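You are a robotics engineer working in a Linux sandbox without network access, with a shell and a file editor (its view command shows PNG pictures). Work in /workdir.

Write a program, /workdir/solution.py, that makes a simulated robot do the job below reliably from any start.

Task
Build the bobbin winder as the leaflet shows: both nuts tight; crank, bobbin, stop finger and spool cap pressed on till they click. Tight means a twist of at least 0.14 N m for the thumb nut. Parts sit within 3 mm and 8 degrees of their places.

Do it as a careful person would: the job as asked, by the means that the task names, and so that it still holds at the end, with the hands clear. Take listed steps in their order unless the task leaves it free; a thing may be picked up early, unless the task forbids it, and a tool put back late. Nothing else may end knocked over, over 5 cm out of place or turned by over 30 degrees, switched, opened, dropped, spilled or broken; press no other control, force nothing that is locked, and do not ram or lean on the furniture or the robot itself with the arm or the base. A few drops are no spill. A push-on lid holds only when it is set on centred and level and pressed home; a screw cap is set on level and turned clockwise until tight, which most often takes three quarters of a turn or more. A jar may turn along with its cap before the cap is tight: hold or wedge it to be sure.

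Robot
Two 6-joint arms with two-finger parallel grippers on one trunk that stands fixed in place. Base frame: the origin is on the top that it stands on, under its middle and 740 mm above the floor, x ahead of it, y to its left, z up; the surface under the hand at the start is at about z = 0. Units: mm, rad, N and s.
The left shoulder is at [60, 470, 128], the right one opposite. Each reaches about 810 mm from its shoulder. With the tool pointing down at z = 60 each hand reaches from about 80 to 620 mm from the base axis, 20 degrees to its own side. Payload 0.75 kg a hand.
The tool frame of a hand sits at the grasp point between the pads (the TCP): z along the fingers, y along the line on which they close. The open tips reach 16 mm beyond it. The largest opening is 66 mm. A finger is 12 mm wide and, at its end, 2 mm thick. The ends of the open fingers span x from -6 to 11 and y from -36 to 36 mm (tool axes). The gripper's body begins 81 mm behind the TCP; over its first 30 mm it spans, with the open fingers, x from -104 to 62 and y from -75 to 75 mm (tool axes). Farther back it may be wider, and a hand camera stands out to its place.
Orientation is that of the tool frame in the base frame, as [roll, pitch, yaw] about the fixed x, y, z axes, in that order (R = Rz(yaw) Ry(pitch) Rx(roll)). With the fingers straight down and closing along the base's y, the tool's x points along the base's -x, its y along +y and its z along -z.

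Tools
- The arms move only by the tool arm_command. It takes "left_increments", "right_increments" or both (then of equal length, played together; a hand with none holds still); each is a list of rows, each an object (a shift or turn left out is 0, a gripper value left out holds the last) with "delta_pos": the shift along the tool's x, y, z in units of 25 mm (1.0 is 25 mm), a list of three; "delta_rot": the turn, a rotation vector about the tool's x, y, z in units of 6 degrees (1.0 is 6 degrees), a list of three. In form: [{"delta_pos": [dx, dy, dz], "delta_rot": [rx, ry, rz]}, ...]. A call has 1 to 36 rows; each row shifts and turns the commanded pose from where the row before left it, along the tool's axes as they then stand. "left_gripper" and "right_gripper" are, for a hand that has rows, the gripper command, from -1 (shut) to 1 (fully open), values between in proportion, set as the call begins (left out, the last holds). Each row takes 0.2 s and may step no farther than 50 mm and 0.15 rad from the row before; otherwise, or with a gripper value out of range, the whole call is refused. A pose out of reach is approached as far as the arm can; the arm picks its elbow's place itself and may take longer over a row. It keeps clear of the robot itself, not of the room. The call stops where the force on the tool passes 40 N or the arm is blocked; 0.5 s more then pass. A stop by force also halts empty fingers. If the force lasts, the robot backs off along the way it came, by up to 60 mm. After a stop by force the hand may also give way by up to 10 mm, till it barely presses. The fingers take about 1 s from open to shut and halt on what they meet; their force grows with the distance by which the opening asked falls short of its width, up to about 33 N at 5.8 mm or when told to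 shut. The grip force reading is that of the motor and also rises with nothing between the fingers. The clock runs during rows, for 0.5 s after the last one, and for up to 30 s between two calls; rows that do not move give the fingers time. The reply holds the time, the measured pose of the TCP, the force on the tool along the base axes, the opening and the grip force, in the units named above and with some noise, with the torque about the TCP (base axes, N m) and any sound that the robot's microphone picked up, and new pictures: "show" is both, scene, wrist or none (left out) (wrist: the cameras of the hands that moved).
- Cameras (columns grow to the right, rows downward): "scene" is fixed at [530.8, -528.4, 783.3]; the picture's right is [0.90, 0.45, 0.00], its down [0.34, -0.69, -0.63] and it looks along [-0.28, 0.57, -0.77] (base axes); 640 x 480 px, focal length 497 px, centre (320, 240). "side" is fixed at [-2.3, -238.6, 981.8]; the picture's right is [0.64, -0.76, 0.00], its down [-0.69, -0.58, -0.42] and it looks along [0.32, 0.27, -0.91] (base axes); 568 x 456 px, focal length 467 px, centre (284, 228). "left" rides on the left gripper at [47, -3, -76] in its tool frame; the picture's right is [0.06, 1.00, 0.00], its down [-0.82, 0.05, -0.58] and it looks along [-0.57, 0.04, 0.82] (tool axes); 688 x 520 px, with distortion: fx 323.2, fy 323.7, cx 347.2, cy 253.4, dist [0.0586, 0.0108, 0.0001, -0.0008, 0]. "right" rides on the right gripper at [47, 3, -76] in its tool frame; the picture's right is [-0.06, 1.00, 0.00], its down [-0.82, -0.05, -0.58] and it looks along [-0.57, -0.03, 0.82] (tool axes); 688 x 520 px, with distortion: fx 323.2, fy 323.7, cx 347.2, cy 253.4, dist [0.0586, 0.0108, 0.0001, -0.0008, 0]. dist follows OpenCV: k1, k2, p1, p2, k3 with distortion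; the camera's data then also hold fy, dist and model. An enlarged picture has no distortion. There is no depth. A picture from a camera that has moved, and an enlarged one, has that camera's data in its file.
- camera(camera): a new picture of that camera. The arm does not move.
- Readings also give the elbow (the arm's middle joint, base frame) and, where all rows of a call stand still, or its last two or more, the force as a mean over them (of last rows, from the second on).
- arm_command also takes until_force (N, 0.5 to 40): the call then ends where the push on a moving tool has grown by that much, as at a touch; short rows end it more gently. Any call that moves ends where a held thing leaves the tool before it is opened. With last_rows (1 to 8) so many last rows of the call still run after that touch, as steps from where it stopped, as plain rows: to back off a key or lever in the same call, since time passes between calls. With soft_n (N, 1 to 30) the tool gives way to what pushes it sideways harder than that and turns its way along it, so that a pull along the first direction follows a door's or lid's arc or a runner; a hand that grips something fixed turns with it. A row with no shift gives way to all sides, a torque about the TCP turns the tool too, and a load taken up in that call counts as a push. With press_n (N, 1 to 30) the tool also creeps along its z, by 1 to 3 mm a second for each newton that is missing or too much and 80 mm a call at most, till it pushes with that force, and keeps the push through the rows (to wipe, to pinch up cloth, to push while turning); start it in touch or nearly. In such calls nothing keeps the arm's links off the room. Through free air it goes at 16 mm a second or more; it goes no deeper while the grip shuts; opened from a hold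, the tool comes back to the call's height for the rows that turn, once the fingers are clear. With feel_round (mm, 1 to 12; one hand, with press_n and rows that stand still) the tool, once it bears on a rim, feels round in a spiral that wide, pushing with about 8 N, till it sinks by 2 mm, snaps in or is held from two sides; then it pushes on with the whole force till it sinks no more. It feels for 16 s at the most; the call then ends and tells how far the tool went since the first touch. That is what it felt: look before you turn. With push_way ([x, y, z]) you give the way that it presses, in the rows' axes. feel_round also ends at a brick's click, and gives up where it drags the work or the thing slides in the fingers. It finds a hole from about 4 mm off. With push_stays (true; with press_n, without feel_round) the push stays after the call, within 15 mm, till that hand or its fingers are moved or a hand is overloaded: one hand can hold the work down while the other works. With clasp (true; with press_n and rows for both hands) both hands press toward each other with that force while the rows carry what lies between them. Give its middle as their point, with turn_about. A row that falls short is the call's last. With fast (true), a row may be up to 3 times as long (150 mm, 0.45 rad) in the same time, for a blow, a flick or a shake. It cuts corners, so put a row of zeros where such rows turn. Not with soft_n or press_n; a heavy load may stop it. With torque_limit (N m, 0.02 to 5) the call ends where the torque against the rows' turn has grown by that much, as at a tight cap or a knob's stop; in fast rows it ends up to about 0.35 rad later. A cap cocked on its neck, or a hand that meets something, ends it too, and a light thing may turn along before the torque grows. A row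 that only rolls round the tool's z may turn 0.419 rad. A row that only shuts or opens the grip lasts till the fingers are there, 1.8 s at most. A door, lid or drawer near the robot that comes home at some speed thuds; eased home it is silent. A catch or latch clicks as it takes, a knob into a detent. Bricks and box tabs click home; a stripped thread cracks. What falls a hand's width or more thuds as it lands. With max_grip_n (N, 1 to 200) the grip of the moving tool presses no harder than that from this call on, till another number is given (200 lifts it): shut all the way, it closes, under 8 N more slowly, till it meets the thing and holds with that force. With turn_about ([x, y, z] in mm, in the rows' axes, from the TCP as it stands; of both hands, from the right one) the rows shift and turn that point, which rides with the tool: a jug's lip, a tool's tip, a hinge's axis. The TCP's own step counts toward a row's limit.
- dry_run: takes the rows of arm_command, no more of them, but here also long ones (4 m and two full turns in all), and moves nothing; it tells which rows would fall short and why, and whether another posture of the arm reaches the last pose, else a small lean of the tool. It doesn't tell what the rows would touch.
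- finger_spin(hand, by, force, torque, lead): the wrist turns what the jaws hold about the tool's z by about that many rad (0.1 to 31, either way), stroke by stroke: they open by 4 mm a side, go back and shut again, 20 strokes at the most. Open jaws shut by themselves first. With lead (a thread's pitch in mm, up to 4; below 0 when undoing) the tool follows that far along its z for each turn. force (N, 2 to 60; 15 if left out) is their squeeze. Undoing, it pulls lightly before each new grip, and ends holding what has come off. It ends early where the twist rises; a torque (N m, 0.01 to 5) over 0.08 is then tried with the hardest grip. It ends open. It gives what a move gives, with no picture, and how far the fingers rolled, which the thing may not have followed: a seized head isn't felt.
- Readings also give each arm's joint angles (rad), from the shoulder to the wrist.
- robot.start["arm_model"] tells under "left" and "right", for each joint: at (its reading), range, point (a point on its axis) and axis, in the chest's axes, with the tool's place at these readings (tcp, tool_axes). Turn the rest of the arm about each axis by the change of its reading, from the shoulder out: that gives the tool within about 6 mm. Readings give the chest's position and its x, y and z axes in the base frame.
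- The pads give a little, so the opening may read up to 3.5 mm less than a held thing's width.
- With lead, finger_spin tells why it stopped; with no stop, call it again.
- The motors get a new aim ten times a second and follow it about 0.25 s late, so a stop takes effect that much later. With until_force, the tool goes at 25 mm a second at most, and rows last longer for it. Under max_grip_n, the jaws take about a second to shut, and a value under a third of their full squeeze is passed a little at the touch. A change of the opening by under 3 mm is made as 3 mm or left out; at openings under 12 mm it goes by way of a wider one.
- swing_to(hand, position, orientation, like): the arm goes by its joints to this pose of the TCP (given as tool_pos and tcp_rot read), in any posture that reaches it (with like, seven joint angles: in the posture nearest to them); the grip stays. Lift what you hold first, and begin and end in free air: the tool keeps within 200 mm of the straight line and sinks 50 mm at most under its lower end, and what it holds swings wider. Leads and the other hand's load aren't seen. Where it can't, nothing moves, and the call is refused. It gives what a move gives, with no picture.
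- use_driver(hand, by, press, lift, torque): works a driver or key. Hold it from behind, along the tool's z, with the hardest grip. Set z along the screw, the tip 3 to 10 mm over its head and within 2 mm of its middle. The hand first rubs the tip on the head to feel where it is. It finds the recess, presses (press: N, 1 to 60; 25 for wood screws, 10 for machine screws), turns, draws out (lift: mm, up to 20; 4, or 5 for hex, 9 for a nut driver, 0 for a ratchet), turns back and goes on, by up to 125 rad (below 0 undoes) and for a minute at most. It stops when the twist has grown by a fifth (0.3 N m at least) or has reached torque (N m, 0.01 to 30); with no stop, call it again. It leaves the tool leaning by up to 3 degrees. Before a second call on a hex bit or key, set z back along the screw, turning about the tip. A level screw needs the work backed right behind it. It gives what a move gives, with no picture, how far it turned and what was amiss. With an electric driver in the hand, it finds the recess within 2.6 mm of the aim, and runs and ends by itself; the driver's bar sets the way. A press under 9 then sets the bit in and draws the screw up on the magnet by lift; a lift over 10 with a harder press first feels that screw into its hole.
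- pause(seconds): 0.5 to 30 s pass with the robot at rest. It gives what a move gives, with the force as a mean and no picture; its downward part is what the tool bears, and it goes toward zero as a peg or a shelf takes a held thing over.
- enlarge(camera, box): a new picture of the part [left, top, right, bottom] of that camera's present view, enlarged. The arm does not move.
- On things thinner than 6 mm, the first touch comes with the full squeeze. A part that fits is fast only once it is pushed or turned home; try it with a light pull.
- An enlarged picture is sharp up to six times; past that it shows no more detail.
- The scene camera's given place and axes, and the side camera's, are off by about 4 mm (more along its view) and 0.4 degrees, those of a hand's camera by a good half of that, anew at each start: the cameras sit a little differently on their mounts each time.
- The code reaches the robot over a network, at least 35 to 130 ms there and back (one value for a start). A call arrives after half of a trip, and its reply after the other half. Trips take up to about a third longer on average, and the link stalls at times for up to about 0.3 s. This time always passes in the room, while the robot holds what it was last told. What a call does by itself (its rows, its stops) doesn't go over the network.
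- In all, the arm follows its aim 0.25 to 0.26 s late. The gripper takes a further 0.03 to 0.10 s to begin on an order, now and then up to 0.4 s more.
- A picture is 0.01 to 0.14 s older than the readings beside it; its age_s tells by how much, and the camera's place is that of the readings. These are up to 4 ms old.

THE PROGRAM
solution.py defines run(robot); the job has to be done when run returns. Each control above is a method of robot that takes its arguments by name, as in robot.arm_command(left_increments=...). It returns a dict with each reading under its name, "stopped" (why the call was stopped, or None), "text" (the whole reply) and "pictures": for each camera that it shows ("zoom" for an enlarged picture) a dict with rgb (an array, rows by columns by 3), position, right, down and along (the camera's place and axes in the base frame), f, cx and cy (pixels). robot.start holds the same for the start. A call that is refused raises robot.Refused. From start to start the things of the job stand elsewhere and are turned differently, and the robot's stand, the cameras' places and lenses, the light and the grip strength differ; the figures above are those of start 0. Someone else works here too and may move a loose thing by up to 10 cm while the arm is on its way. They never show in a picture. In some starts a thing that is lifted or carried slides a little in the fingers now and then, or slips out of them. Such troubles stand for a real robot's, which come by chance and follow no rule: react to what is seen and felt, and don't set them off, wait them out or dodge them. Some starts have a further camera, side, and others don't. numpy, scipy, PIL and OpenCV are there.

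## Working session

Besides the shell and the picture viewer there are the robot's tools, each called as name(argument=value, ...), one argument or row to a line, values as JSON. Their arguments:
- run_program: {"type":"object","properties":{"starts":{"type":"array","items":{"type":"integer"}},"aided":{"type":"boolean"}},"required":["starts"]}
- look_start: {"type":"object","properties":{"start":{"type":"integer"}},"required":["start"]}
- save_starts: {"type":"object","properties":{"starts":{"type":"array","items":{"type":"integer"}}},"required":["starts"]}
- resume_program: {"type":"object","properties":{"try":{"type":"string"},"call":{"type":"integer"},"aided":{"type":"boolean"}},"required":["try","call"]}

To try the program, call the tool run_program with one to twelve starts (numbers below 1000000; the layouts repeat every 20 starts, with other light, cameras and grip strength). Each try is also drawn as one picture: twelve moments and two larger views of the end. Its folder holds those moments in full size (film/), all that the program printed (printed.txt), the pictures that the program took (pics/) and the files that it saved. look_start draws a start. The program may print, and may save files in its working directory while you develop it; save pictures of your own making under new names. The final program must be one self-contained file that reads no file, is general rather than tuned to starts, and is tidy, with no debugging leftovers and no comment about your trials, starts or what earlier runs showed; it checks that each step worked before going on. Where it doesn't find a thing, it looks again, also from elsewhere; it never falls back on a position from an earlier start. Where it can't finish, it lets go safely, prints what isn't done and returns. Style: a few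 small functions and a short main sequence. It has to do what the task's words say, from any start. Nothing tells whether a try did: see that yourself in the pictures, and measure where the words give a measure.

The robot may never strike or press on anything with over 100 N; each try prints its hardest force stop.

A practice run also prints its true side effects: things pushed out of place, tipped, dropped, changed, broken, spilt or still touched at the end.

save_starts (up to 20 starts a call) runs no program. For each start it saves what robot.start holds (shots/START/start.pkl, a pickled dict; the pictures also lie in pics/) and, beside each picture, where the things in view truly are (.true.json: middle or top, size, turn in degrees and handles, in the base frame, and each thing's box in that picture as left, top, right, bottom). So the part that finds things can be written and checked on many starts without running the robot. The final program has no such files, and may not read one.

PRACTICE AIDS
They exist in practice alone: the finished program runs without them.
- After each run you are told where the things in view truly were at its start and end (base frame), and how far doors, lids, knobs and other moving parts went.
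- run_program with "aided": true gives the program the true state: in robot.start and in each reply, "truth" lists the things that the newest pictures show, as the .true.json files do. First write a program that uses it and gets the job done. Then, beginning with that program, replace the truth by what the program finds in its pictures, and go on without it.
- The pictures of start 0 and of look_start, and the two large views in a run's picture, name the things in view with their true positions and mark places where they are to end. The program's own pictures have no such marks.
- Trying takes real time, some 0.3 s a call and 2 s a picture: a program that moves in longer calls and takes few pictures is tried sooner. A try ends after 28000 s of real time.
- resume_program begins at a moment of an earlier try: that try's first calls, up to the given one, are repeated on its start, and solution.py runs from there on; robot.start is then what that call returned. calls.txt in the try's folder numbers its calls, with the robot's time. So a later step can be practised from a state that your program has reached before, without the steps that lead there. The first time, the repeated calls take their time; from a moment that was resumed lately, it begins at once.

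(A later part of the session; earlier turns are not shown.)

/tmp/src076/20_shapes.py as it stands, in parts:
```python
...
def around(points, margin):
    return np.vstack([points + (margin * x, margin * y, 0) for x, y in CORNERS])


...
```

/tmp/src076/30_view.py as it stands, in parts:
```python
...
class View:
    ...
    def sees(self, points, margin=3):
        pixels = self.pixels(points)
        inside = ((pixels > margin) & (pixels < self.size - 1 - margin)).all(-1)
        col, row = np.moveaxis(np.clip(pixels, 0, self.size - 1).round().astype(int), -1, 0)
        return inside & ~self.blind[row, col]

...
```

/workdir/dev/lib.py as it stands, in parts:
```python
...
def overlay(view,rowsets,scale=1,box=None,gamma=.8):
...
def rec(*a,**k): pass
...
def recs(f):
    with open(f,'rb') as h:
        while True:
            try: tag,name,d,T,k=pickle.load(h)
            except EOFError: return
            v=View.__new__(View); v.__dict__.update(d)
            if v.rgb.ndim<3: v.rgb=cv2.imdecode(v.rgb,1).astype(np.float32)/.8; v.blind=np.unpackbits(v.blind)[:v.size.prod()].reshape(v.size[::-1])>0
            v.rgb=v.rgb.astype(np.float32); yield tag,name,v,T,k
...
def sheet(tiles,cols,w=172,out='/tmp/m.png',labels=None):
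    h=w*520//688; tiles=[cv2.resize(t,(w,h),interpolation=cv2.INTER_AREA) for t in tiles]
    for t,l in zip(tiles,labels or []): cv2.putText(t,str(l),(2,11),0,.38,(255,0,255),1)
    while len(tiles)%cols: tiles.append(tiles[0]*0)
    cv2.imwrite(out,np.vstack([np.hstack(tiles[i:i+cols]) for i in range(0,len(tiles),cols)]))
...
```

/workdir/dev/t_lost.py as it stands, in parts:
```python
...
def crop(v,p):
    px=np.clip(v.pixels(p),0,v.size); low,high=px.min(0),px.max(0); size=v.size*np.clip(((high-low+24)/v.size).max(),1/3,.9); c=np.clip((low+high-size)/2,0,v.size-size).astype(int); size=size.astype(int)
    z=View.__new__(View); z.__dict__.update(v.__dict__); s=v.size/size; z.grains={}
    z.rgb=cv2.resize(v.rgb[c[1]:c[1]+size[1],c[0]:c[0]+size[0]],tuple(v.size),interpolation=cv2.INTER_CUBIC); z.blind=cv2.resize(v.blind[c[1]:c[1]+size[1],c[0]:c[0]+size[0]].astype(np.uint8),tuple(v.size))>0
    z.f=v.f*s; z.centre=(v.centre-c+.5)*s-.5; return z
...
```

run_program(
  starts=[0,1,2,3,4,5,6,7,8,9,10,11],
)

```text
start 0: the program ran to its end; ended at 1265 s after 806 calls; force stops 0; side effects: none; picture: runs/078_start0/film.png
truly, at the start (base frame, mm): drive wheel middle [409.0, -213.0, 24.0], turned -56.0 degrees; idler hub middle [338.0, 364.0, 7.0], turned 83.0 degrees; rubber tyre middle [362.0, 229.0, 5.0], turned -157.0 degrees; spindle middle [430.0, 352.0, 23.0], turned 24.0 degrees; bridge plate middle [338.0, -53.0, 16.0], turned -100.0 degrees; spool pin middle [296.0, 150.0, 49.0], turned -89.0 degrees; felt pad middle [294.0, 254.0, 20.0], turned -89.0 degrees; thread spool middle [203.0, 394.0, 26.0], turned -97.0 degrees; thread guide middle [295.0, 202.0, 32.0], turned -89.0 degrees; thumb nut middle [481.0, -251.0,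 7.0], turned 100.0 degrees; thumb nut middle [266.0, -340.0, 7.0], turned 145.0 degrees; crank middle [185.0, -277.0, 8.0], turned 6.0 degrees; bobbin middle [325.0, 68.0, 6.0], turned 76.0 degrees; stop finger middle [277.0, -193.0, 6.0], turned -72.0 degrees; spool cap middle [59.0, -181.0, 6.0], turned -130.0 degrees; pin rest middle [295.0, 202.0, 13.0], turned -89.0 degrees
truly, at the end (base frame, mm): drive wheel middle [206.0, -65.0, 42.0], turned 65.0 degrees; idler hub middle [206.0, -21.0, 25.0], turned 48.0 degrees; rubber tyre middle [211.0, -43.0, 35.0], turned 158.0 degrees; spindle middle [430.0, 352.0, 23.0], turned 24.0 degrees; bridge plate middle [338.0, -53.0, 16.0], turned -100.0 degrees; spool pin middle [296.0, 150.0, 49.0], turned -89.0 degrees; felt pad middle [294.0, 254.0, 20.0], turned -89.0 degrees; thread spool middle [203.0, 394.0, 26.0], turned -97.0 degrees; thread guide middle [295.0, 202.0, 32.0], turned -89.0 degrees; thumb nut middle [481.0, -251.0, 7.0], turned 100.0 degrees; thumb nut middle [266.0, -340.0, 7.0], turned 145.0 degrees; crank middle [185.0, -277.0, 8.0], turned 6.0 degrees; bobbin middle [325.0, 68.0, 6.0], turned 76.0 degrees; stop finger middle [277.0, -193.0, 6.0], turned -72.0 degrees; spool cap middle [59.0, -181.0, 6.0], turned -130.0 degrees; pin rest middle [295.0, 202.0, 13.0], turned -89.0 degrees
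drive wheel: dropped
drive wheel: dropped
idler hub: dropped
idler hub: the fingers missed the idler hub
rubber tyre: dropped
rubber tyre: the rubber tyre is not where it was
rubber tyre: the fingers missed the rubber tyre
rubber tyre: the fingers missed the rubber tyre
rubber tyre: the rubber tyre is not where it was
rubber tyre: the rubber tyre is not where it was
rubber tyre: the fingers missed the rubber tyre
lost rubber tyre too many calls
Not fitted: rubber tyre, spindle, bridge plate, thumb nut, thumb nut, bobbin, crank, stop finger, thread guide, spool pin, felt pad, thread spool, spool cap

start 1: the program ran to its end; ended at 1020 s after 664 calls; force stops 0; side effects: none; picture: runs/078_start1/film.png
truly, at the start (base frame, mm): drive wheel middle [405.0, -365.0, 24.0], turned -83.0 degrees; idler hub middle [133.0, 292.0, 7.0], turned 68.0 degrees; rubber tyre middle [193.0, 203.0, 5.0], turned -76.0 degrees; spindle middle [443.0, 161.0, 23.0], turned -126.0 degrees; bridge plate middle [366.0, 75.0, 16.0], turned -87.0 degrees; spool pin middle [347.0, 249.0, 49.0], turned -85.0 degrees; felt pad middle [338.0, 353.0, 20.0], turned -85.0 degrees; thread spool middle [440.0, 272.0, 26.0], turned -18.0 degrees; thread guide middle [342.0, 301.0, 32.0], turned -85.0 degrees; thumb nut middle [106.0, -140.0, 7.0], turned 42.0 degrees; thumb nut middle [427.0, -126.0, 7.0], turned 151.0 degrees; crank middle [459.0, -54.0, 8.0], turned -8.0 degrees; bobbin middle [467.0, -3.0, 6.0], turned -31.0 degrees; stop finger middle [242.0, -160.0, 6.0], turned -108.0 degrees; spool cap middle [331.0, -250.0, 6.0], turned -41.0 degrees; bridge rest middle [366.0, 76.0, 6.0], turned -87.0 degrees
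truly, at the end (base frame, mm): drive wheel middle [256.0, -15.0, 42.0], turned 29.0 degrees; idler hub middle [271.0, 17.0, 31.0], turned 71.0 degrees; rubber tyre middle [193.0, 203.0, 5.0], turned -76.0 degrees; spindle middle [443.0, 161.0, 23.0], turned -126.0 degrees; bridge plate middle [366.0, 75.0, 16.0], turned -87.0 degrees; spool pin middle [347.0, 249.0, 49.0], turned -85.0 degrees; felt pad middle [338.0, 353.0, 20.0], turned -85.0 degrees; thread spool middle [440.0, 272.0, 26.0], turned -18.0 degrees; thread guide middle [342.0, 301.0, 32.0], turned -85.0 degrees; thumb nut middle [106.0, -140.0, 7.0], turned 42.0 degrees; thumb nut middle [427.0, -126.0, 7.0], turned 151.0 degrees; crank middle [459.0, -54.0, 8.0], turned -8.0 degrees; bobbin middle [467.0, -3.0, 6.0], turned -31.0 degrees; stop finger middle [242.0, -160.0, 6.0], turned -108.0 degrees; spool cap middle [331.0, -250.0, 6.0], turned -41.0 degrees; pin rest middle [342.0, 301.0, 13.0], turned -85.0 degrees
drive wheel: dropped
drive wheel: dropped
idler hub: dropped
idler hub: the idler hub is out of reach
idler hub: the idler hub is out of reach
idler hub: the idler hub is out of reach
idler hub: the idler hub is out of reach
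lost idler hub the idler hub was not found
Not fitted: idler hub, rubber tyre, spindle, bridge plate, thumb nut, thumb nut, bobbin, crank, stop finger, thread guide, spool pin, felt pad, thread spool, spool cap

start 2: the program ran to its end; ended at 758 s after 498 calls; force stops 0; side effects: none; picture: runs/078_start2/film.png
truly, at the start (base frame, mm): drive wheel middle [424.0, -408.0, 24.0], turned 165.0 degrees; idler hub middle [377.0, -52.0, 7.0], turned 179.0 degrees; rubber tyre middle [429.0, -37.0, 5.0], turned -53.0 degrees; spindle middle [290.0, 199.0, 23.0], turned -159.0 degrees; bridge plate middle [372.0, -198.0, 16.0], turned -64.0 degrees; spool pin middle [357.0, 37.0, 49.0], turned -89.0 degrees; felt pad middle [356.0, 141.0, 20.0], turned -89.0 degrees; thread spool middle [252.0, 136.0, 26.0], turned 23.0 degrees; thread guide middle [356.0, 89.0, 32.0], turned -89.0 degrees; thumb nut middle [199.0, -506.0, 7.0], turned 75.0 degrees; thumb nut middle [106.0, -160.0, 7.0], turned 3.0 degrees; crank middle [329.0, -433.0, 8.0], turned -150.0 degrees; bobbin middle [184.0, 230.0, 6.0], turned -6.0 degrees; stop finger middle [227.0, -334.0, 6.0], turned -83.0 degrees; spool cap middle [256.0, -420.0, 6.0], turned -151.0 degrees; pin rest middle [356.0, 89.0, 13.0], turned -89.0 degrees
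truly, at the end (base frame, mm): drive wheel middle [206.0, -165.0, 42.0], turned -180.0 degrees; idler hub middle [206.0, -121.0, 25.0], turned -91.0 degrees; rubber tyre middle [206.0, -121.0, 26.0], turned 70.0 degrees; spindle middle [206.0, -96.0, 41.0], turned -169.0 degrees; bridge plate middle [372.0, -198.0, 16.0], turned -64.0 degrees; spool pin middle [357.0, 37.0, 49.0], turned -89.0 degrees; felt pad middle [356.0, 141.0, 20.0], turned -89.0 degrees; thread spool middle [252.0, 136.0, 26.0], turned 23.0 degrees; thread guide middle [356.0, 89.0, 32.0], turned -89.0 degrees; thumb nut middle [199.0, -506.0, 7.0], turned 75.0 degrees; thumb nut middle [106.0, -160.0, 7.0], turned 3.0 degrees; crank middle [329.0, -433.0, 8.0], turned -150.0 degrees; bobbin middle [184.0, 230.0, 6.0], turned -6.0 degrees; stop finger middle [227.0, -334.0, 6.0], turned -83.0 degrees; spool cap middle [256.0, -420.0, 6.0], turned -151.0 degrees; bridge rest middle [372.0, -197.0, 6.0], turned -64.0 degrees
drive wheel: dropped
drive wheel: dropped
idler hub: dropped
rubber tyre: dropped
rubber tyre: the rubber tyre is not where it was
rubber tyre: the rubber tyre is not where it was
spindle: dropped
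Not fitted: bridge plate, thumb nut, thumb nut, bobbin, crank, stop finger, thread guide, spool pin, felt pad, thread spool, spool cap

start 3: the program ran to its end; ended at 1059 s after 680 calls; force stops 0; side effects: none; picture: runs/078_start3/film.png
truly, at the start (base frame, mm): drive wheel middle [445.0, -398.0, 24.0], turned -63.0 degrees; idler hub middle [469.0, 110.0, 7.0], turned -45.0 degrees; rubber tyre middle [179.0, 83.0, 5.0], turned -136.0 degrees; spindle middle [328.0, 304.0, 23.0], turned -13.0 degrees; bridge plate middle [406.0, -43.0, 16.0], turned -90.0 degrees; spool pin middle [407.0, 93.0, 49.0], turned -85.0 degrees; felt pad middle [398.0, 197.0, 20.0], turned -85.0 degrees; thread spool middle [123.0, -12.0, 26.0], turned 86.0 degrees; thread guide middle [403.0, 145.0, 32.0], turned -85.0 degrees; thumb nut middle [231.0, -403.0, 7.0], turned -140.0 degrees; thumb nut middle [390.0, -325.0, 7.0], turned 85.0 degrees; crank middle [92.0, -240.0, 8.0], turned -53.0 degrees; bobbin middle [371.0, -164.0, 6.0], turned 36.0 degrees; stop finger middle [259.0, -286.0, 6.0], turned 79.0 degrees; spool cap middle [447.0, -267.0, 6.0], turned 103.0 degrees; pin rest middle [403.0, 145.0, 13.0], turned -85.0 degrees
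truly, at the end (base frame, mm): drive wheel middle [256.0, -115.0, 42.0], turned -73.0 degrees; idler hub middle [256.0, -72.0, 25.0], turned 93.0 degrees; rubber tyre middle [256.0, -72.0, 26.0], turned -138.0 degrees; spindle middle [212.0, -35.0, 17.0], turned -116.0 degrees; bridge plate middle [406.0, -43.0, 16.0], turned -90.0 degrees; spool pin middle [407.0, 93.0, 49.0], turned -85.0 degrees; felt pad middle [398.0, 197.0, 20.0], turned -85.0 degrees; thread spool middle [123.0, -12.0, 26.0], turned 86.0 degrees; thread guide middle [403.0, 145.0, 32.0], turned -85.0 degrees; thumb nut middle [231.0, -403.0, 7.0], turned -140.0 degrees; thumb nut middle [390.0, -325.0, 7.0], turned 85.0 degrees; crank middle [92.0, -240.0, 8.0], turned -53.0 degrees; bobbin middle [371.0, -164.0, 6.0], turned 36.0 degrees; stop finger middle [259.0, -286.0, 6.0], turned 79.0 degrees; spool cap middle [447.0, -267.0, 6.0], turned 103.0 degrees; pin rest middle [403.0, 145.0, 13.0], turned -85.0 degrees
drive wheel: dropped
drive wheel: dropped
idler hub: dropped
rubber tyre: dropped
rubber tyre: the rubber tyre is not where it was
spindle: dropped
lost spindle the spindle was not found
Not fitted: spindle, bridge plate, thumb nut, thumb nut, bobbin, crank, stop finger, thread guide, spool pin, felt pad, thread spool, spool cap

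start 4: the program ran to its end; ended at 1427 s after 893 calls; force stops 0; side effects: none; picture: runs/078_start4/film.png
truly, at the start (base frame, mm): drive wheel middle [183.0, -165.0, 24.0], turned -143.0 degrees; idler hub middle [332.0, 287.0, 7.0], turned -74.0 degrees; rubber tyre middle [247.0, 416.0, 5.0], turned 3.0 degrees; spindle middle [93.0, 273.0, 23.0], turned -128.0 degrees; bridge plate middle [305.0, 46.0, 16.0], turned -104.0 degrees; spool pin middle [237.0, 242.0, 49.0], turned -106.0 degrees; felt pad middle [266.0, 341.0, 20.0], turned -106.0 degrees; thread spool middle [156.0, 319.0, 26.0], turned 134.0 degrees; thread guide middle [251.0, 292.0, 32.0], turned -106.0 degrees; thumb nut middle [150.0, -367.0, 7.0], turned 90.0 degrees; thumb nut middle [195.0, -250.0, 7.0], turned 89.0 degrees; crank middle [305.0, -91.0, 8.0], turned -33.0 degrees; bobbin middle [327.0, 232.0, 6.0], turned 144.0 degrees; stop finger middle [196.0, -336.0, 6.0], turned -59.0 degrees; spool cap middle [-27.0, -82.0, 6.0], turned 71.0 degrees; bridge rest middle [305.0, 47.0, 6.0], turned -104.0 degrees
truly, at the end (base frame, mm): drive wheel middle [156.0, -15.0, 42.0], turned 31.0 degrees; idler hub middle [156.0, 29.0, 25.0], turned -179.0 degrees; rubber tyre middle [156.0, -19.0, 35.0], turned -73.0 degrees; spindle middle [93.0, 273.0, 23.0], turned -128.0 degrees; bridge plate middle [305.0, 46.0, 16.0], turned -104.0 degrees; spool pin middle [237.0, 242.0, 49.0], turned -106.0 degrees; felt pad middle [266.0, 341.0, 20.0], turned -106.0 degrees; thread spool middle [156.0, 319.0, 26.0], turned 134.0 degrees; thread guide middle [251.0, 292.0, 32.0], turned -106.0 degrees; thumb nut middle [150.0, -367.0, 7.0], turned 90.0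 degrees; thumb nut middle [195.0, -250.0, 7.0], turned 89.0 degrees; crank middle [305.0, -91.0, 8.0], turned -33.0 degrees; bobbin middle [327.0, 232.0, 6.0], turned 144.0 degrees; stop finger middle [196.0, -336.0, 6.0], turned -59.0 degrees; spool cap middle [-27.0, -82.0, 6.0], turned 71.0 degrees; pin rest middle [251.0, 292.0, 13.0], turned -106.0 degrees
drive wheel: dropped
drive wheel: dropped
idler hub: dropped
idler hub: the fingers missed the idler hub
idler hub: the fingers missed the idler hub
rubber tyre: dropped
rubber tyre: the rubber tyre is not where it was
rubber tyre: the rubber tyre is not where it was
rubber tyre: the rubber tyre is not where it was
rubber tyre: the rubber tyre is not where it was
rubber tyre: the rubber tyre is out of reach
rubber tyre: the rubber tyre is out of reach
rubber tyre: the rubber tyre is not where it was
rubber tyre: the rubber tyre is not where it was
lost rubber tyre too many calls
Not fitted: rubber tyre, spindle, bridge plate, thumb nut, thumb nut, bobbin, crank, stop finger, thread guide, spool pin, felt pad, thread spool, spool cap

start 5: the program ran to its end; ended at 1079 s after 704 calls; force stops 0; side effects: none; picture: runs/078_start5/film.png
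truly, at the start (base frame, mm): drive wheel middle [154.0, -146.0, 24.0], turned -42.0 degrees; idler hub middle [109.0, 216.0, 7.0], turned -63.0 degrees; rubber tyre middle [366.0, 39.0, 5.0], turned -74.0 degrees; spindle middle [447.0, 327.0, 23.0], turned -20.0 degrees; bridge plate middle [451.0, -51.0, 16.0], turned -102.0 degrees; spool pin middle [246.0, 121.0, 49.0], turned -118.0 degrees; felt pad middle [295.0, 213.0, 20.0], turned -118.0 degrees; thread spool middle [252.0, 341.0, 26.0], turned -132.0 degrees; thread guide middle [270.0, 167.0, 32.0], turned -118.0 degrees; thumb nut middle [371.0, -157.0, 7.0], turned 141.0 degrees; thumb nut middle [351.0, -269.0, 7.0], turned -50.0 degrees; crank middle [414.0, -374.0, 8.0], turned 126.0 degrees; bobbin middle [369.0, 171.0, 6.0], turned -102.0 degrees; stop finger middle [152.0, -353.0, 6.0], turned -44.0 degrees; spool cap middle [209.0, -272.0, 6.0], turned 122.0 degrees; winder base middle [270.0, -70.0, 29.0], turned -90.0 degrees
truly, at the end (base frame, mm): drive wheel middle [256.0, -115.0, 42.0], turned 24.0 degrees; idler hub middle [256.0, -71.0, 25.0], turned 108.0 degrees; rubber tyre middle [256.0, -72.0, 26.0], turned -39.0 degrees; spindle middle [256.0, -46.0, 41.0], turned -14.0 degrees; bridge plate middle [451.0, -51.0, 16.0], turned -102.0 degrees; spool pin middle [246.0, 121.0, 49.0], turned -118.0 degrees; felt pad middle [295.0, 213.0, 20.0], turned -118.0 degrees; thread spool middle [252.0, 341.0, 26.0], turned -132.0 degrees; thread guide middle [270.0, 167.0, 32.0], turned -118.0 degrees; thumb nut middle [371.0, -157.0, 7.0], turned 141.0 degrees; thumb nut middle [351.0, -269.0, 7.0], turned -50.0 degrees; crank middle [414.0, -374.0, 8.0], turned 126.0 degrees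; bobbin middle [369.0, 171.0, 6.0], turned -102.0 degrees; stop finger middle [152.0, -353.0, 6.0], turned -44.0 degrees; spool cap middle [209.0, -272.0, 6.0], turned 122.0 degrees; pin rest middle [270.0, 167.0, 13.0], turned -118.0 degrees
drive wheel: dropped
drive wheel: dropped
idler hub: dropped
rubber tyre: dropped
rubber tyre: the rubber tyre is not where it was
rubber tyre: the rubber tyre is not where it was
spindle: dropped
Not fitted: bridge plate, thumb nut, thumb nut, bobbin, crank, stop finger, thread guide, spool pin, felt pad, thread spool, spool cap

start 6: the program ran to its end; ended at 860 s after 556 calls; force stops 0; side effects: none; picture: runs/078_start6/film.png
truly, at the start (base frame, mm): drive wheel middle [200.0, -366.0, 24.0], turned 61.0 degrees; idler hub middle [250.0, 251.0, 7.0], turned -20.0 degrees; rubber tyre middle [206.0, 186.0, 5.0], turned 107.0 degrees; spindle middle [397.0, 27.0, 23.0], turned -168.0 degrees; bridge plate middle [291.0, -60.0, 16.0], turned -76.0 degrees; spool pin middle [304.0, 76.0, 49.0], turned -86.0 degrees; felt pad middle [296.0, 180.0, 20.0], turned -86.0 degrees; thread spool middle [85.0, 149.0, 26.0], turned -137.0 degrees; thread guide middle [300.0, 128.0, 32.0], turned -86.0 degrees; thumb nut middle [385.0, -180.0, 7.0], turned -36.0 degrees; thumb nut middle [259.0, -215.0, 7.0], turned 132.0 degrees; crank middle [348.0, -355.0, 8.0], turned -112.0 degrees; bobbin middle [304.0, 237.0, 6.0], turned 50.0 degrees; stop finger middle [255.0, -297.0, 6.0], turned -87.0 degrees; spool cap middle [373.0, 104.0, 6.0], turned -149.0 degrees; pin rest middle [300.0, 128.0, 13.0], turned -86.0 degrees
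truly, at the end (base frame, mm): drive wheel middle [156.0, -65.0, 42.0], turned 18.0 degrees; idler hub middle [75.0, -53.0, 12.0], turned -140.0 degrees; rubber tyre middle [206.0, 186.0, 5.0], turned 107.0 degrees; spindle middle [397.0, 27.0, 23.0], turned -168.0 degrees; bridge plate middle [291.0, -60.0, 16.0], turned -76.0 degrees; spool pin middle [304.0, 76.0, 49.0], turned -86.0 degrees; felt pad middle [296.0, 180.0, 20.0], turned -86.0 degrees; thread spool middle [85.0, 149.0, 26.0], turned -137.0 degrees; thread guide middle [300.0, 128.0, 32.0], turned -86.0 degrees; thumb nut middle [385.0, -180.0, 7.0], turned -36.0 degrees; thumb nut middle [259.0, -215.0, 7.0], turned 132.0 degrees; crank middle [348.0, -355.0, 8.0], turned -112.0 degrees; bobbin middle [304.0, 237.0, 6.0], turned 50.0 degrees; stop finger middle [255.0, -297.0, 6.0], turned -87.0 degrees; spool cap middle [373.0, 104.0, 6.0], turned -149.0 degrees; thread cone middle [550.0, 475.0, 57.0], turned -20.0 degrees
drive wheel: dropped
drive wheel: dropped
idler hub: dropped
idler hub: the fingers missed the idler hub
idler hub: the idler hub is out of reach
idler hub: the idler hub is out of reach
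idler hub: the idler hub is out of reach
lost idler hub the idler hub was not found
Not fitted: idler hub, rubber tyre, spindle, bridge plate, thumb nut, thumb nut, bobbin, crank, stop finger, thread guide, spool pin, felt pad, thread spool, spool cap

start 7: the program ran to its end; ended at 746 s after 493 calls; force stops 0; side effects: none; picture: runs/078_start7/film.png
truly, at the start (base frame, mm): drive wheel middle [273.0, -411.0, 24.0], turned -28.0 degrees; idler hub middle [461.0, 238.0, 7.0], turned 114.0 degrees; rubber tyre middle [205.0, 328.0, 5.0], turned -120.0 degrees; spindle middle [325.0, 247.0, 23.0], turned -100.0 degrees; bridge plate middle [383.0, 69.0, 16.0], turned -87.0 degrees; spool pin middle [393.0, 209.0, 49.0], turned -92.0 degrees; felt pad middle [397.0, 313.0, 20.0], turned -92.0 degrees; thread spool middle [463.0, 437.0, 26.0], turned -65.0 degrees; thread guide middle [395.0, 261.0, 32.0], turned -92.0 degrees; thumb nut middle [150.0, -71.0, 7.0], turned 68.0 degrees; thumb nut middle [382.0, -239.0, 7.0], turned 37.0 degrees; crank middle [216.0, -213.0, 8.0], turned -85.0 degrees; bobbin middle [259.0, 250.0, 6.0], turned -51.0 degrees; stop finger middle [98.0, -298.0, 6.0], turned 23.0 degrees; spool cap middle [402.0, -77.0, 6.0], turned -22.0 degrees; winder base middle [270.0, 30.0, 29.0], turned -90.0 degrees
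truly, at the end (base frame, mm): drive wheel middle [256.0, -15.0, 42.0], turned 84.0 degrees; idler hub middle [256.0, 29.0, 25.0], turned 21.0 degrees; rubber tyre middle [256.0, 9.0, 35.0], turned -166.0 degrees; spindle middle [325.0, 247.0, 23.0], turned -100.0 degrees; bridge plate middle [383.0, 69.0, 16.0], turned -87.0 degrees; spool pin middle [393.0, 209.0, 49.0], turned -92.0 degrees; felt pad middle [397.0, 313.0, 20.0], turned -92.0 degrees; thread spool middle [463.0, 437.0, 26.0], turned -65.0 degrees; thread guide middle [395.0, 261.0, 32.0], turned -92.0 degrees; thumb nut middle [150.0, -71.0, 7.0], turned 68.0 degrees; thumb nut middle [382.0, -239.0, 7.0], turned 37.0 degrees; crank middle [216.0, -213.0, 8.0], turned -85.0 degrees; bobbin middle [259.0, 250.0, 6.0], turned -51.0 degrees; stop finger middle [98.0, -298.0, 6.0], turned 23.0 degrees; spool cap middle [402.0, -77.0, 6.0], turned -22.0 degrees; pin rest middle [395.0, 261.0, 13.0], turned -92.0 degrees
drive wheel: dropped
drive wheel: dropped
idler hub: dropped
rubber tyre: dropped
lost rubber tyre the rubber tyre was not found
Not fitted: rubber tyre, spindle, bridge plate, thumb nut, thumb nut, bobbin, crank, stop finger, thread guide, spool pin, felt pad, thread spool, spool cap

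start 8: the program ran to its end; ended at 1278 s after 792 calls; force stops 0; side effects: none; picture: runs/078_start8/film.png
truly, at the start (base frame, mm): drive wheel middle [53.0, -250.0, 24.0], turned -92.0 degrees; idler hub middle [-11.0, 125.0, 7.0], turned 114.0 degrees; rubber tyre middle [123.0, 199.0, 5.0], turned -122.0 degrees; spindle middle [165.0, -240.0, 23.0], turned 83.0 degrees; bridge plate middle [273.0, -24.0, 16.0], turned -90.0 degrees; spool pin middle [220.0, 139.0, 49.0], turned -78.0 degrees; felt pad middle [198.0, 241.0, 20.0], turned -78.0 degrees; thread spool middle [314.0, 106.0, 26.0], turned 155.0 degrees; thread guide middle [209.0, 190.0, 32.0], turned -78.0 degrees; thumb nut middle [284.0, -337.0, 7.0], turned 31.0 degrees; thumb nut middle [170.0, -411.0, 7.0], turned 6.0 degrees; crank middle [396.0, -403.0, 8.0], turned 165.0 degrees; bobbin middle [92.0, 315.0, 6.0], turned -126.0 degrees; stop finger middle [324.0, -217.0, 6.0], turned 155.0 degrees; spool cap middle [338.0, -3.0, 6.0], turned -117.0 degrees; bridge rest middle [273.0, -23.0, 6.0], turned -90.0 degrees
truly, at the end (base frame, mm): drive wheel middle [106.0, -115.0, 42.0], turned 177.0 degrees; idler hub middle [106.0, -72.0, 25.0], turned 143.0 degrees; rubber tyre middle [108.0, -90.0, 41.0], turned -140.0 degrees; spindle middle [165.0, -240.0, 23.0], turned 83.0 degrees; bridge plate middle [273.0, -24.0, 16.0], turned -90.0 degrees; spool pin middle [220.0, 139.0, 49.0], turned -78.0 degrees; felt pad middle [198.0, 241.0, 20.0], turned -78.0 degrees; thread spool middle [314.0, 106.0, 26.0], turned 155.0 degrees; thread guide middle [209.0, 190.0, 32.0], turned -78.0 degrees; thumb nut middle [284.0, -337.0, 7.0], turned 31.0 degrees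; thumb nut middle [170.0, -411.0, 7.0], turned 6.0 degrees; crank middle [396.0, -403.0, 8.0], turned 165.0 degrees; bobbin middle [92.0, 315.0, 6.0], turned -126.0 degrees; stop finger middle [324.0, -217.0, 6.0], turned 155.0 degrees; spool cap middle [338.0, -3.0, 6.0], turned -117.0 degrees; pin rest middle [209.0, 190.0, 13.0], turned -78.0 degrees
drive wheel: dropped
drive wheel: dropped
idler hub: stopped in row 8 (left hand): the held thing left the tool; the commanded pose is now the measured one
rubber tyre: dropped
rubber tyre: the rubber tyre is not where it was
rubber tyre: the rubber tyre is not where it was
rubber tyre: the rubber tyre is not where it was
rubber tyre: the rubber tyre is not where it was
rubber tyre: the rubber tyre is not where it was
rubber tyre: the rubber tyre is not where it was
rubber tyre: the rubber tyre is not where it was
rubber tyre: the rubber tyre is not where it was
rubber tyre: the rubber tyre is not where it was
lost rubber tyre too many calls
Not fitted: rubber tyre, spindle, bridge plate, thumb nut, thumb nut, bobbin, crank, stop finger, thread guide, spool pin, felt pad, thread spool, spool cap

start 9: the program ran to its end; ended at 867 s after 575 calls; force stops 0; side effects: none; picture: runs/078_start9/film.png
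truly, at the start (base frame, mm): drive wheel middle [101.0, -336.0, 24.0], turned -53.0 degrees; idler hub middle [432.0, 132.0, 7.0], turned -94.0 degrees; rubber tyre middle [177.0, 369.0, 5.0], turned -59.0 degrees; spindle middle [309.0, 69.0, 23.0], turned 159.0 degrees; bridge plate middle [365.0, -48.0, 16.0], turned -57.0 degrees; spool pin middle [357.0, 147.0, 49.0], turned -62.0 degrees; felt pad middle [309.0, 239.0, 20.0], turned -62.0 degrees; thread spool middle [229.0, 114.0, 26.0], turned -166.0 degrees; thread guide middle [333.0, 193.0, 32.0], turned -62.0 degrees; thumb nut middle [436.0, -274.0, 7.0], turned -139.0 degrees; thumb nut middle [282.0, -377.0, 7.0], turned 125.0 degrees; crank middle [361.0, -232.0, 8.0], turned -173.0 degrees; bobbin middle [420.0, 72.0, 6.0], turned 105.0 degrees; stop finger middle [45.0, -149.0, 6.0], turned -45.0 degrees; spool cap middle [180.0, -304.0, 6.0], turned -15.0 degrees; pin rest middle [333.0, 193.0, 13.0], turned -62.0 degrees
truly, at the end (base frame, mm): drive wheel middle [206.0, -115.0, 42.0], turned 87.0 degrees; idler hub middle [206.0, -71.0, 25.0], turned 2.0 degrees; rubber tyre middle [206.0, -71.0, 26.0], turned -34.0 degrees; spindle middle [206.0, -46.0, 41.0], turned -151.0 degrees; bridge plate middle [365.0, -48.0, 16.0], turned -57.0 degrees; spool pin middle [357.0, 147.0, 49.0], turned -62.0 degrees; felt pad middle [309.0, 239.0, 20.0], turned -62.0 degrees; thread spool middle [229.0, 114.0, 26.0], turned -166.0 degrees; thread guide middle [333.0, 193.0, 32.0], turned -62.0 degrees; thumb nut middle [436.0, -274.0, 7.0], turned -139.0 degrees; thumb nut middle [282.0, -377.0, 7.0], turned 125.0 degrees; crank middle [361.0, -232.0, 8.0], turned -173.0 degrees; bobbin middle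 [420.0, 72.0, 6.0], turned 105.0 degrees; stop finger middle [45.0, -149.0, 6.0], turned -45.0 degrees; spool cap middle [180.0, -304.0, 6.0], turned -15.0 degrees; pin rest middle [333.0, 193.0, 13.0], turned -62.0 degrees
drive wheel: dropped
drive wheel: dropped
idler hub: stopped in row 6 (left hand): the held thing left the tool; the commanded pose is now the measured one
idler hub: stopped in row 7 (left hand): the held thing left the tool; the commanded pose is now the measured one
rubber tyre: dropped
rubber tyre: the fingers missed the rubber tyre
rubber tyre: the rubber tyre is not where it was
spindle: dropped
Not fitted: bridge plate, thumb nut, thumb nut, bobbin, crank, stop finger, thread guide, spool pin, felt pad, thread spool, spool cap

start 10: the program ran to its end; ended at 1189 s after 724 calls; force stops 0; side effects: none; picture: runs/078_start10/film.png
truly, at the start (base frame, mm): drive wheel middle [138.0, -222.0, 24.0], turned 34.0 degrees; idler hub middle [253.0, 251.0, 7.0], turned 134.0 degrees; rubber tyre middle [352.0, 408.0, 5.0], turned 61.0 degrees; spindle middle [332.0, 333.0, 23.0], turned -73.0 degrees; bridge plate middle [393.0, 38.0, 16.0], turned -120.0 degrees; spool pin middle [423.0, 236.0, 49.0], turned -80.0 degrees; felt pad middle [406.0, 339.0, 20.0], turned -80.0 degrees; thread spool middle [103.0, 247.0, 26.0], turned -2.0 degrees; thread guide middle [414.0, 288.0, 32.0], turned -80.0 degrees; thumb nut middle [273.0, -317.0, 7.0], turned -127.0 degrees; thumb nut middle [293.0, -208.0, 7.0], turned 41.0 degrees; crank middle [363.0, -311.0, 8.0], turned 177.0 degrees; bobbin middle [184.0, 231.0, 6.0], turned 57.0 degrees; stop finger middle [143.0, -123.0, 6.0], turned 105.0 degrees; spool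 cap middle [387.0, -85.0, 6.0], turned 35.0 degrees; bridge rest middle [393.0, 39.0, 6.0], turned -120.0 degrees
truly, at the end (base frame, mm): drive wheel middle [256.0, -15.0, 42.0], turned -89.0 degrees; idler hub middle [256.0, 28.0, 25.0], turned -6.0 degrees; rubber tyre middle [256.0, 28.0, 26.0], turned -70.0 degrees; spindle middle [279.0, 70.0, 25.0], turned -13.0 degrees; bridge plate middle [393.0, 38.0, 16.0], turned -120.0 degrees; spool pin middle [423.0, 236.0, 49.0], turned -80.0 degrees; felt pad middle [406.0, 339.0, 20.0], turned -80.0 degrees; thread spool middle [103.0, 247.0, 26.0], turned -2.0 degrees; thread guide middle [414.0, 288.0, 32.0], turned -80.0 degrees; thumb nut middle [273.0, -317.0, 7.0], turned -127.0 degrees; thumb nut middle [293.0, -208.0, 7.0], turned 41.0 degrees; crank middle [363.0, -311.0, 8.0], turned 177.0 degrees; bobbin middle [184.0, 231.0, 6.0], turned 57.0 degrees; stop finger middle [143.0, -123.0, 6.0], turned 105.0 degrees; spool cap middle [387.0, -85.0, 6.0], turned 35.0 degrees; pin rest middle [414.0, 288.0, 13.0], turned -80.0 degrees
drive wheel: dropped
drive wheel: dropped
idler hub: dropped
rubber tyre: dropped
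spindle: dropped
spindle: the spindle is out of reach
spindle: the spindle is out of reach
spindle: the spindle is not where it was
spindle: the spindle is out of reach
lost spindle the spindle was not found
Not fitted: spindle, bridge plate, thumb nut, thumb nut, bobbin, crank, stop finger, thread guide, spool pin, felt pad, thread spool, spool cap

start 11: the program ran to its end; ended at 1667 s after 1045 calls; force stops 0; side effects: none; picture: runs/078_start11/film.png
truly, at the start (base frame, mm): drive wheel middle [90.0, -244.0, 24.0], turned -91.0 degrees; idler hub middle [290.0, 375.0, 7.0], turned -45.0 degrees; rubber tyre middle [121.0, 211.0, 5.0], turned -144.0 degrees; spindle middle [200.0, 403.0, 23.0], turned -134.0 degrees; bridge plate middle [324.0, 68.0, 16.0], turned -101.0 degrees; spool pin middle [411.0, 136.0, 49.0], turned -92.0 degrees; felt pad middle [415.0, 240.0, 20.0], turned -92.0 degrees; thread spool middle [290.0, 254.0, 26.0], turned 37.0 degrees; thread guide middle [413.0, 188.0, 32.0], turned -92.0 degrees; thumb nut middle [267.0, -144.0, 7.0], turned -52.0 degrees; thumb nut middle [312.0, -329.0, 7.0], turned 73.0 degrees; crank middle [403.0, -162.0, 8.0], turned -131.0 degrees; bobbin middle [124.0, 340.0, 6.0], turned 27.0 degrees; stop finger middle [256.0, -200.0, 6.0], turned -84.0 degrees; spool cap middle [170.0, -156.0, 6.0], turned 10.0 degrees; pin rest middle [413.0, 188.0, 13.0], turned -92.0 degrees
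truly, at the end (base frame, mm): drive wheel middle [206.0, -15.0, 42.0], turned -52.0 degrees; idler hub middle [206.0, 28.0, 25.0], turned 60.0 degrees; rubber tyre middle [206.0, 28.0, 26.0], turned 65.0 degrees; spindle middle [256.0, 36.0, 25.0], turned 76.0 degrees; bridge plate middle [326.0, 67.0, 16.0], turned -99.0 degrees; spool pin middle [411.0, 136.0, 49.0], turned -92.0 degrees; felt pad middle [415.0, 240.0, 20.0], turned -92.0 degrees; thread spool middle [290.0, 254.0, 26.0], turned 37.0 degrees; thread guide middle [413.0, 188.0, 32.0], turned -92.0 degrees; thumb nut middle [267.0, -144.0, 7.0], turned -52.0 degrees; thumb nut middle [312.0, -329.0, 7.0], turned 73.0 degrees; crank middle [403.0, -162.0, 8.0], turned -131.0 degrees; bobbin middle [124.0, 340.0, 6.0], turned 27.0 degrees; stop finger middle [256.0, -200.0, 6.0], turned -84.0 degrees; spool cap middle [170.0, -156.0, 6.0], turned 10.0 degrees; pin rest middle [413.0, 188.0, 13.0], turned -92.0 degrees
drive wheel: dropped
drive wheel: the fingers missed the drive wheel
drive wheel: stopped in row 3 (right hand): the held thing left the tool; the commanded pose is now the measured one
drive wheel: the fingers missed the drive wheel
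drive wheel: the fingers did not get to the drive wheel
drive wheel: the drive wheel is not where it was
drive wheel: dropped
idler hub: dropped
idler hub: the fingers missed the idler hub
idler hub: the fingers missed the idler hub
idler hub: stopped in row 1 (right hand): the held thing left the tool; the commanded pose is now the measured one
rubber tyre: dropped
rubber tyre: the fingers missed the rubber tyre
rubber tyre: the fingers missed the rubber tyre
rubber tyre: out of reach
rubber tyre: the rubber tyre has swung in the fingers
spindle: dropped
spindle: the spindle is out of reach
spindle: the spindle is out of reach
lost spindle the spindle was not found
Not fitted: spindle, bridge plate, thumb nut, thumb nut, bobbin, crank, stop finger, thread guide, spool pin, felt pad, thread spool, spool cap
```

```bash
cd /workdir; cat > /tmp/mm.py <<'E'
exec(open('dev/lib.py').read())
CASES=[(0,2,(211,-43,35)),(4,2,(156,-19,35)),(7,2,(256,9,35)),(8,2,(108,-90,41)),(1,1,(271,17,31)),(6,1,(75,-53,12)),(3,3,(212,-35,17)),(10,3,(279,70,25)),(11,3,(256,36,25))]
exec('def crop'+open('dev/t_lost.py').read().split('def crop')[1].split('class A')[0])
tiles=[]; labels=[]
for s,k,at in CASES:
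    V=[v for tag,n,v,T,kw in recs(f'runs/078_start{s}/rec.pkl') if tag=='survey' and v.sees(around(np.array([at],float),25)).all()]
    V=V[-14:]; V=sorted(V,key=lambda v:norm(v.eye-at))[:6]; V=[V[0],max(V,key=lambda v:norm(v.eye-V[0].eye))]
    for v in V: tiles.append(overlay(crop(v,around(np.array([at],float),32)),[])); labels.append(s)
sheet(tiles,6,230,labels=labels)
E
python3 -W ignore /tmp/mm.py; for s in 0 4 7 8; do echo == $s; awk '/DROPPED rubber/{f=1} f' runs/078_start$s/log.txt | grep -v "dry\|call" | cut -c1-150 | head -24; done
```

```text
== 0
DROPPED rubber tyre 343 [212.17 -42.09  76.  ] in base frame [ -9.47 -23.05  76.  ]
TROUBLE 343 dropped (array([212.17, -42.09,  76.  ]), 43.7)
  base 348 [ 0.33  0.26  0.28 -0.17 -0.27 -0.01] share 0.64
  inspect 349 [  3.52   1.66  -2.64  13.66 -14.92   0.17] score 0.52 share 0.43
  found bridge rest 0.76 [341.32 -50.99  -0.87] tilt 0
  found rubber tyre 0.48 [264.41 175.93  20.86] tilt 90
PLAN rubber tyre left 476 [220.  160.   15.8] yaw 1 211 lean 109
  seen 481 [10.95  1.16  2.52 -0.23  2.68  6.3 ] score 0.26 share 0.29
TROUBLE 481 the rubber tyre is not where it was (array([272.77, 174.7 ,  48.59]), 42.5)
  found pin rest 0.72 [295.28 204.52  -2.44] tilt 0
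  found bobbin 0.73 [326.75  69.7   -1.21] tilt 0
  found rubber tyre 0.54 [282.86 167.08  21.85] tilt 91
PLAN rubber tyre left 658 [120.   20.    0.1] yaw 181 240 lean 44
  seen 664 [-3.12 12.48  3.11 -0.   -2.69 -6.14] score 0.47 share 0.40
  grasp [-0.45 -2.4   0.38 -0.64  0.13  0.13] width 0.0
TROUBLE 670 the fingers missed the rubber tyre (array([274.1 , 177.56,  22.71]), 0.0)
  found pin rest 0.72 [295.32 204.46  -2.14] tilt 0
  found bobbin 0.72 [326.43  69.45  -1.24] tilt 0
  found rubber tyre 0.54 [270.01 -92.5   31.93] tilt 90
PLAN rubber tyre right 733 [ 220.  -180.    -0.2] yaw 0 150 lean 43
  seen 738 [ 4.32 -9.37 -0.02  0.14 -2.73  8.41] score 0.41 share 0.61
  grasp [ 1.37 -0.6  -0.86 -0.1  -0.07 -0.06] width 0.0
TROUBLE 744 the fingers missed the rubber tyre (array([ 281.05, -101.65,   29.15]), 0.0)
PLAN rubber tyre right 747 [ 220.  -180.    -0.2] yaw 189 330 lean 43
== 4
DROPPED rubber tyre 424 [160.6  -10.74  72.9 ] in base frame [-15.   -40.46  72.9 ]
TROUBLE 424 dropped (array([160.6 , -10.74,  72.9 ]), 43.7)
  base 429 [ 0.17 -0.11  0.22 -0.19 -0.06 -0.15] share 0.75
  inspect 430 [  0.59   3.42  -5.13  15.11 -16.38   0.17] score 0.61 share 0.53
  found rubber tyre 0.43 [229.48 -47.17  31.8 ] tilt 90
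PLAN rubber tyre right 439 [ 80.   -40.    -0.07] yaw 353 120 lean 43
  seen 444 [ 8.05 10.25  2.42 -0.29 -3.51  3.47] score 0.41 share 0.29
TROUBLE 444 the rubber tyre is not where it was (array([235.71, -47.62,  61.88]), 43.0)
  found rubber tyre 0.54 [230.47 -36.58  30.43] tilt 89
PLAN rubber tyre right 456 [ 80.  -80.   -0.2] yaw 0 30 lean 43
  seen 461 [ 6.62  9.79  3.22  0.11 -2.45  0.58] score 0.43 share 0.29
TROUBLE 461 the rubber tyre is not where it was (array([235.69, -36.8 ,  57.75]), 43.0)
  found rubber tyre 0.56 [230.66 -24.11  30.15] tilt 89
PLAN rubber tyre right 473 [  80.  -100.    -0.2] yaw 0 150 lean 43
  seen 478 [ 6.39 -9.59  1.87 -0.1  -2.07  1.89] score 0.43 share 0.28
TROUBLE 478 the rubber tyre is not where it was (array([236.62, -22.94,  57.09]), 43.0)
  found crank 0.65 [306.96 -69.73   8.45] tilt 87
  found bridge rest 0.61 [309.67  46.68   0.05] tilt 0
  found rubber tyre 0.64 [312.51 -33.89  35.55] tilt 93
PLAN rubber tyre left 537 [260.   160.     0.62] yaw 345 330 lean 46
  seen 544 [ 4.57  8.66  3.48  0.38  1.27 -8.37] score 0.16 share 0.31
TROUBLE 544 the rubber tyre is not where it was (array([306.24, -37.23,  55.16]), 43.7)
  found bridge rest 0.76 [310.87  45.73   0.24] tilt 0
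  found crank 0.67 [306.75 -70.15   8.48] tilt 87
== 7
DROPPED rubber tyre 293 [259.12  14.44  71.12] in base frame [-14.54 -19.48  71.12]
TROUBLE 293 dropped (array([259.12,  14.44,  71.12]), 43.4)
  base 298 [ 0.17 -0.78 -0.14 -0.31  0.2  -0.06] share 0.69
  inspect 299 [-3.16  2.08 -1.19 15.82 15.05  0.11] score 0.50 share 0.35
  found thumb nut 0.81 [154.45 -66.98   1.5 ] tilt 0
FAILED rubber tyre the rubber tyre was not found 488
END 745.8
== 8
DROPPED rubber tyre 268 [111.85 -84.68  74.32] in base frame [-12.51 -15.53  74.32]
TROUBLE 268 dropped (array([111.85, -84.68,  74.32]), 43.4)
  base 273 [-0.05  0.06 -0.38 -0.25 -0.28 -0.05] share 0.67
  inspect 274 [ 0.35 -2.11 -8.84 -4.25 -0.62  0.  ] score 0.54 share 0.50
  found rubber tyre 0.66 [157.5  -60.29  55.56] tilt 90
PLAN rubber tyre left 348 [220.   -40.    -0.16] yaw 46 180 lean 43
  seen 355 [-11.63   7.87   0.57  -0.69   0.56   9.47] score 0.19 share 0.18
TROUBLE 355 the rubber tyre is not where it was (array([158.36, -56.27,  79.22]), 43.4)
  found rubber tyre 0.53 [ 183.91 -113.68   31.82] tilt 92
PLAN rubber tyre right 382 [ 220.   -160.     16.09] yaw 0 270 lean 90
  seen 387 [-0.44  1.5  -2.66 -0.   -3.97  0.03] score 0.23 share 0.27
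TROUBLE 387 the rubber tyre is not where it was (array([ 176.11, -112.79,   59.33]), 43.0)
  found rubber tyre 0.64 [151.06 -52.38  32.01] tilt 90
PLAN rubber tyre left 395 [220.   -40.    -0.11] yaw 52 180 lean 43
  seen 402 [-7.33  4.48  1.3   1.8  -1.17 14.63] score 0.17 share 0.22
TROUBLE 402 the rubber tyre is not where it was (array([157.21, -51.31,  60.21]), 43.4)
  found rubber tyre 0.52 [ 183.68 -151.8    31.38] tilt 93
PLAN rubber tyre right 423 [ 240.   -220.     16.22] yaw 0 270 lean 90
  seen 428 [ 0.01  0.13 -2.14 -0.04 -4.5   0.43] score 0.21 share 0.22
TROUBLE 428 the rubber tyre is not where it was (array([ 175.82, -151.52,   57.82]), 43.0)
  found rubber tyre 0.44 [172.04 -99.76  31.61] tilt 90
PLAN rubber tyre right 440 [ 220.   -120.     15.83] yaw 180 270 lean 90
  seen 445 [ 4.32 -7.16 -1.2   0.01 -1.77  0.83] score 0.33 share 0.32
TROUBLE 445 the rubber tyre is not where it was (array([180.15, -99.53,  59.76]), 43.0)
```

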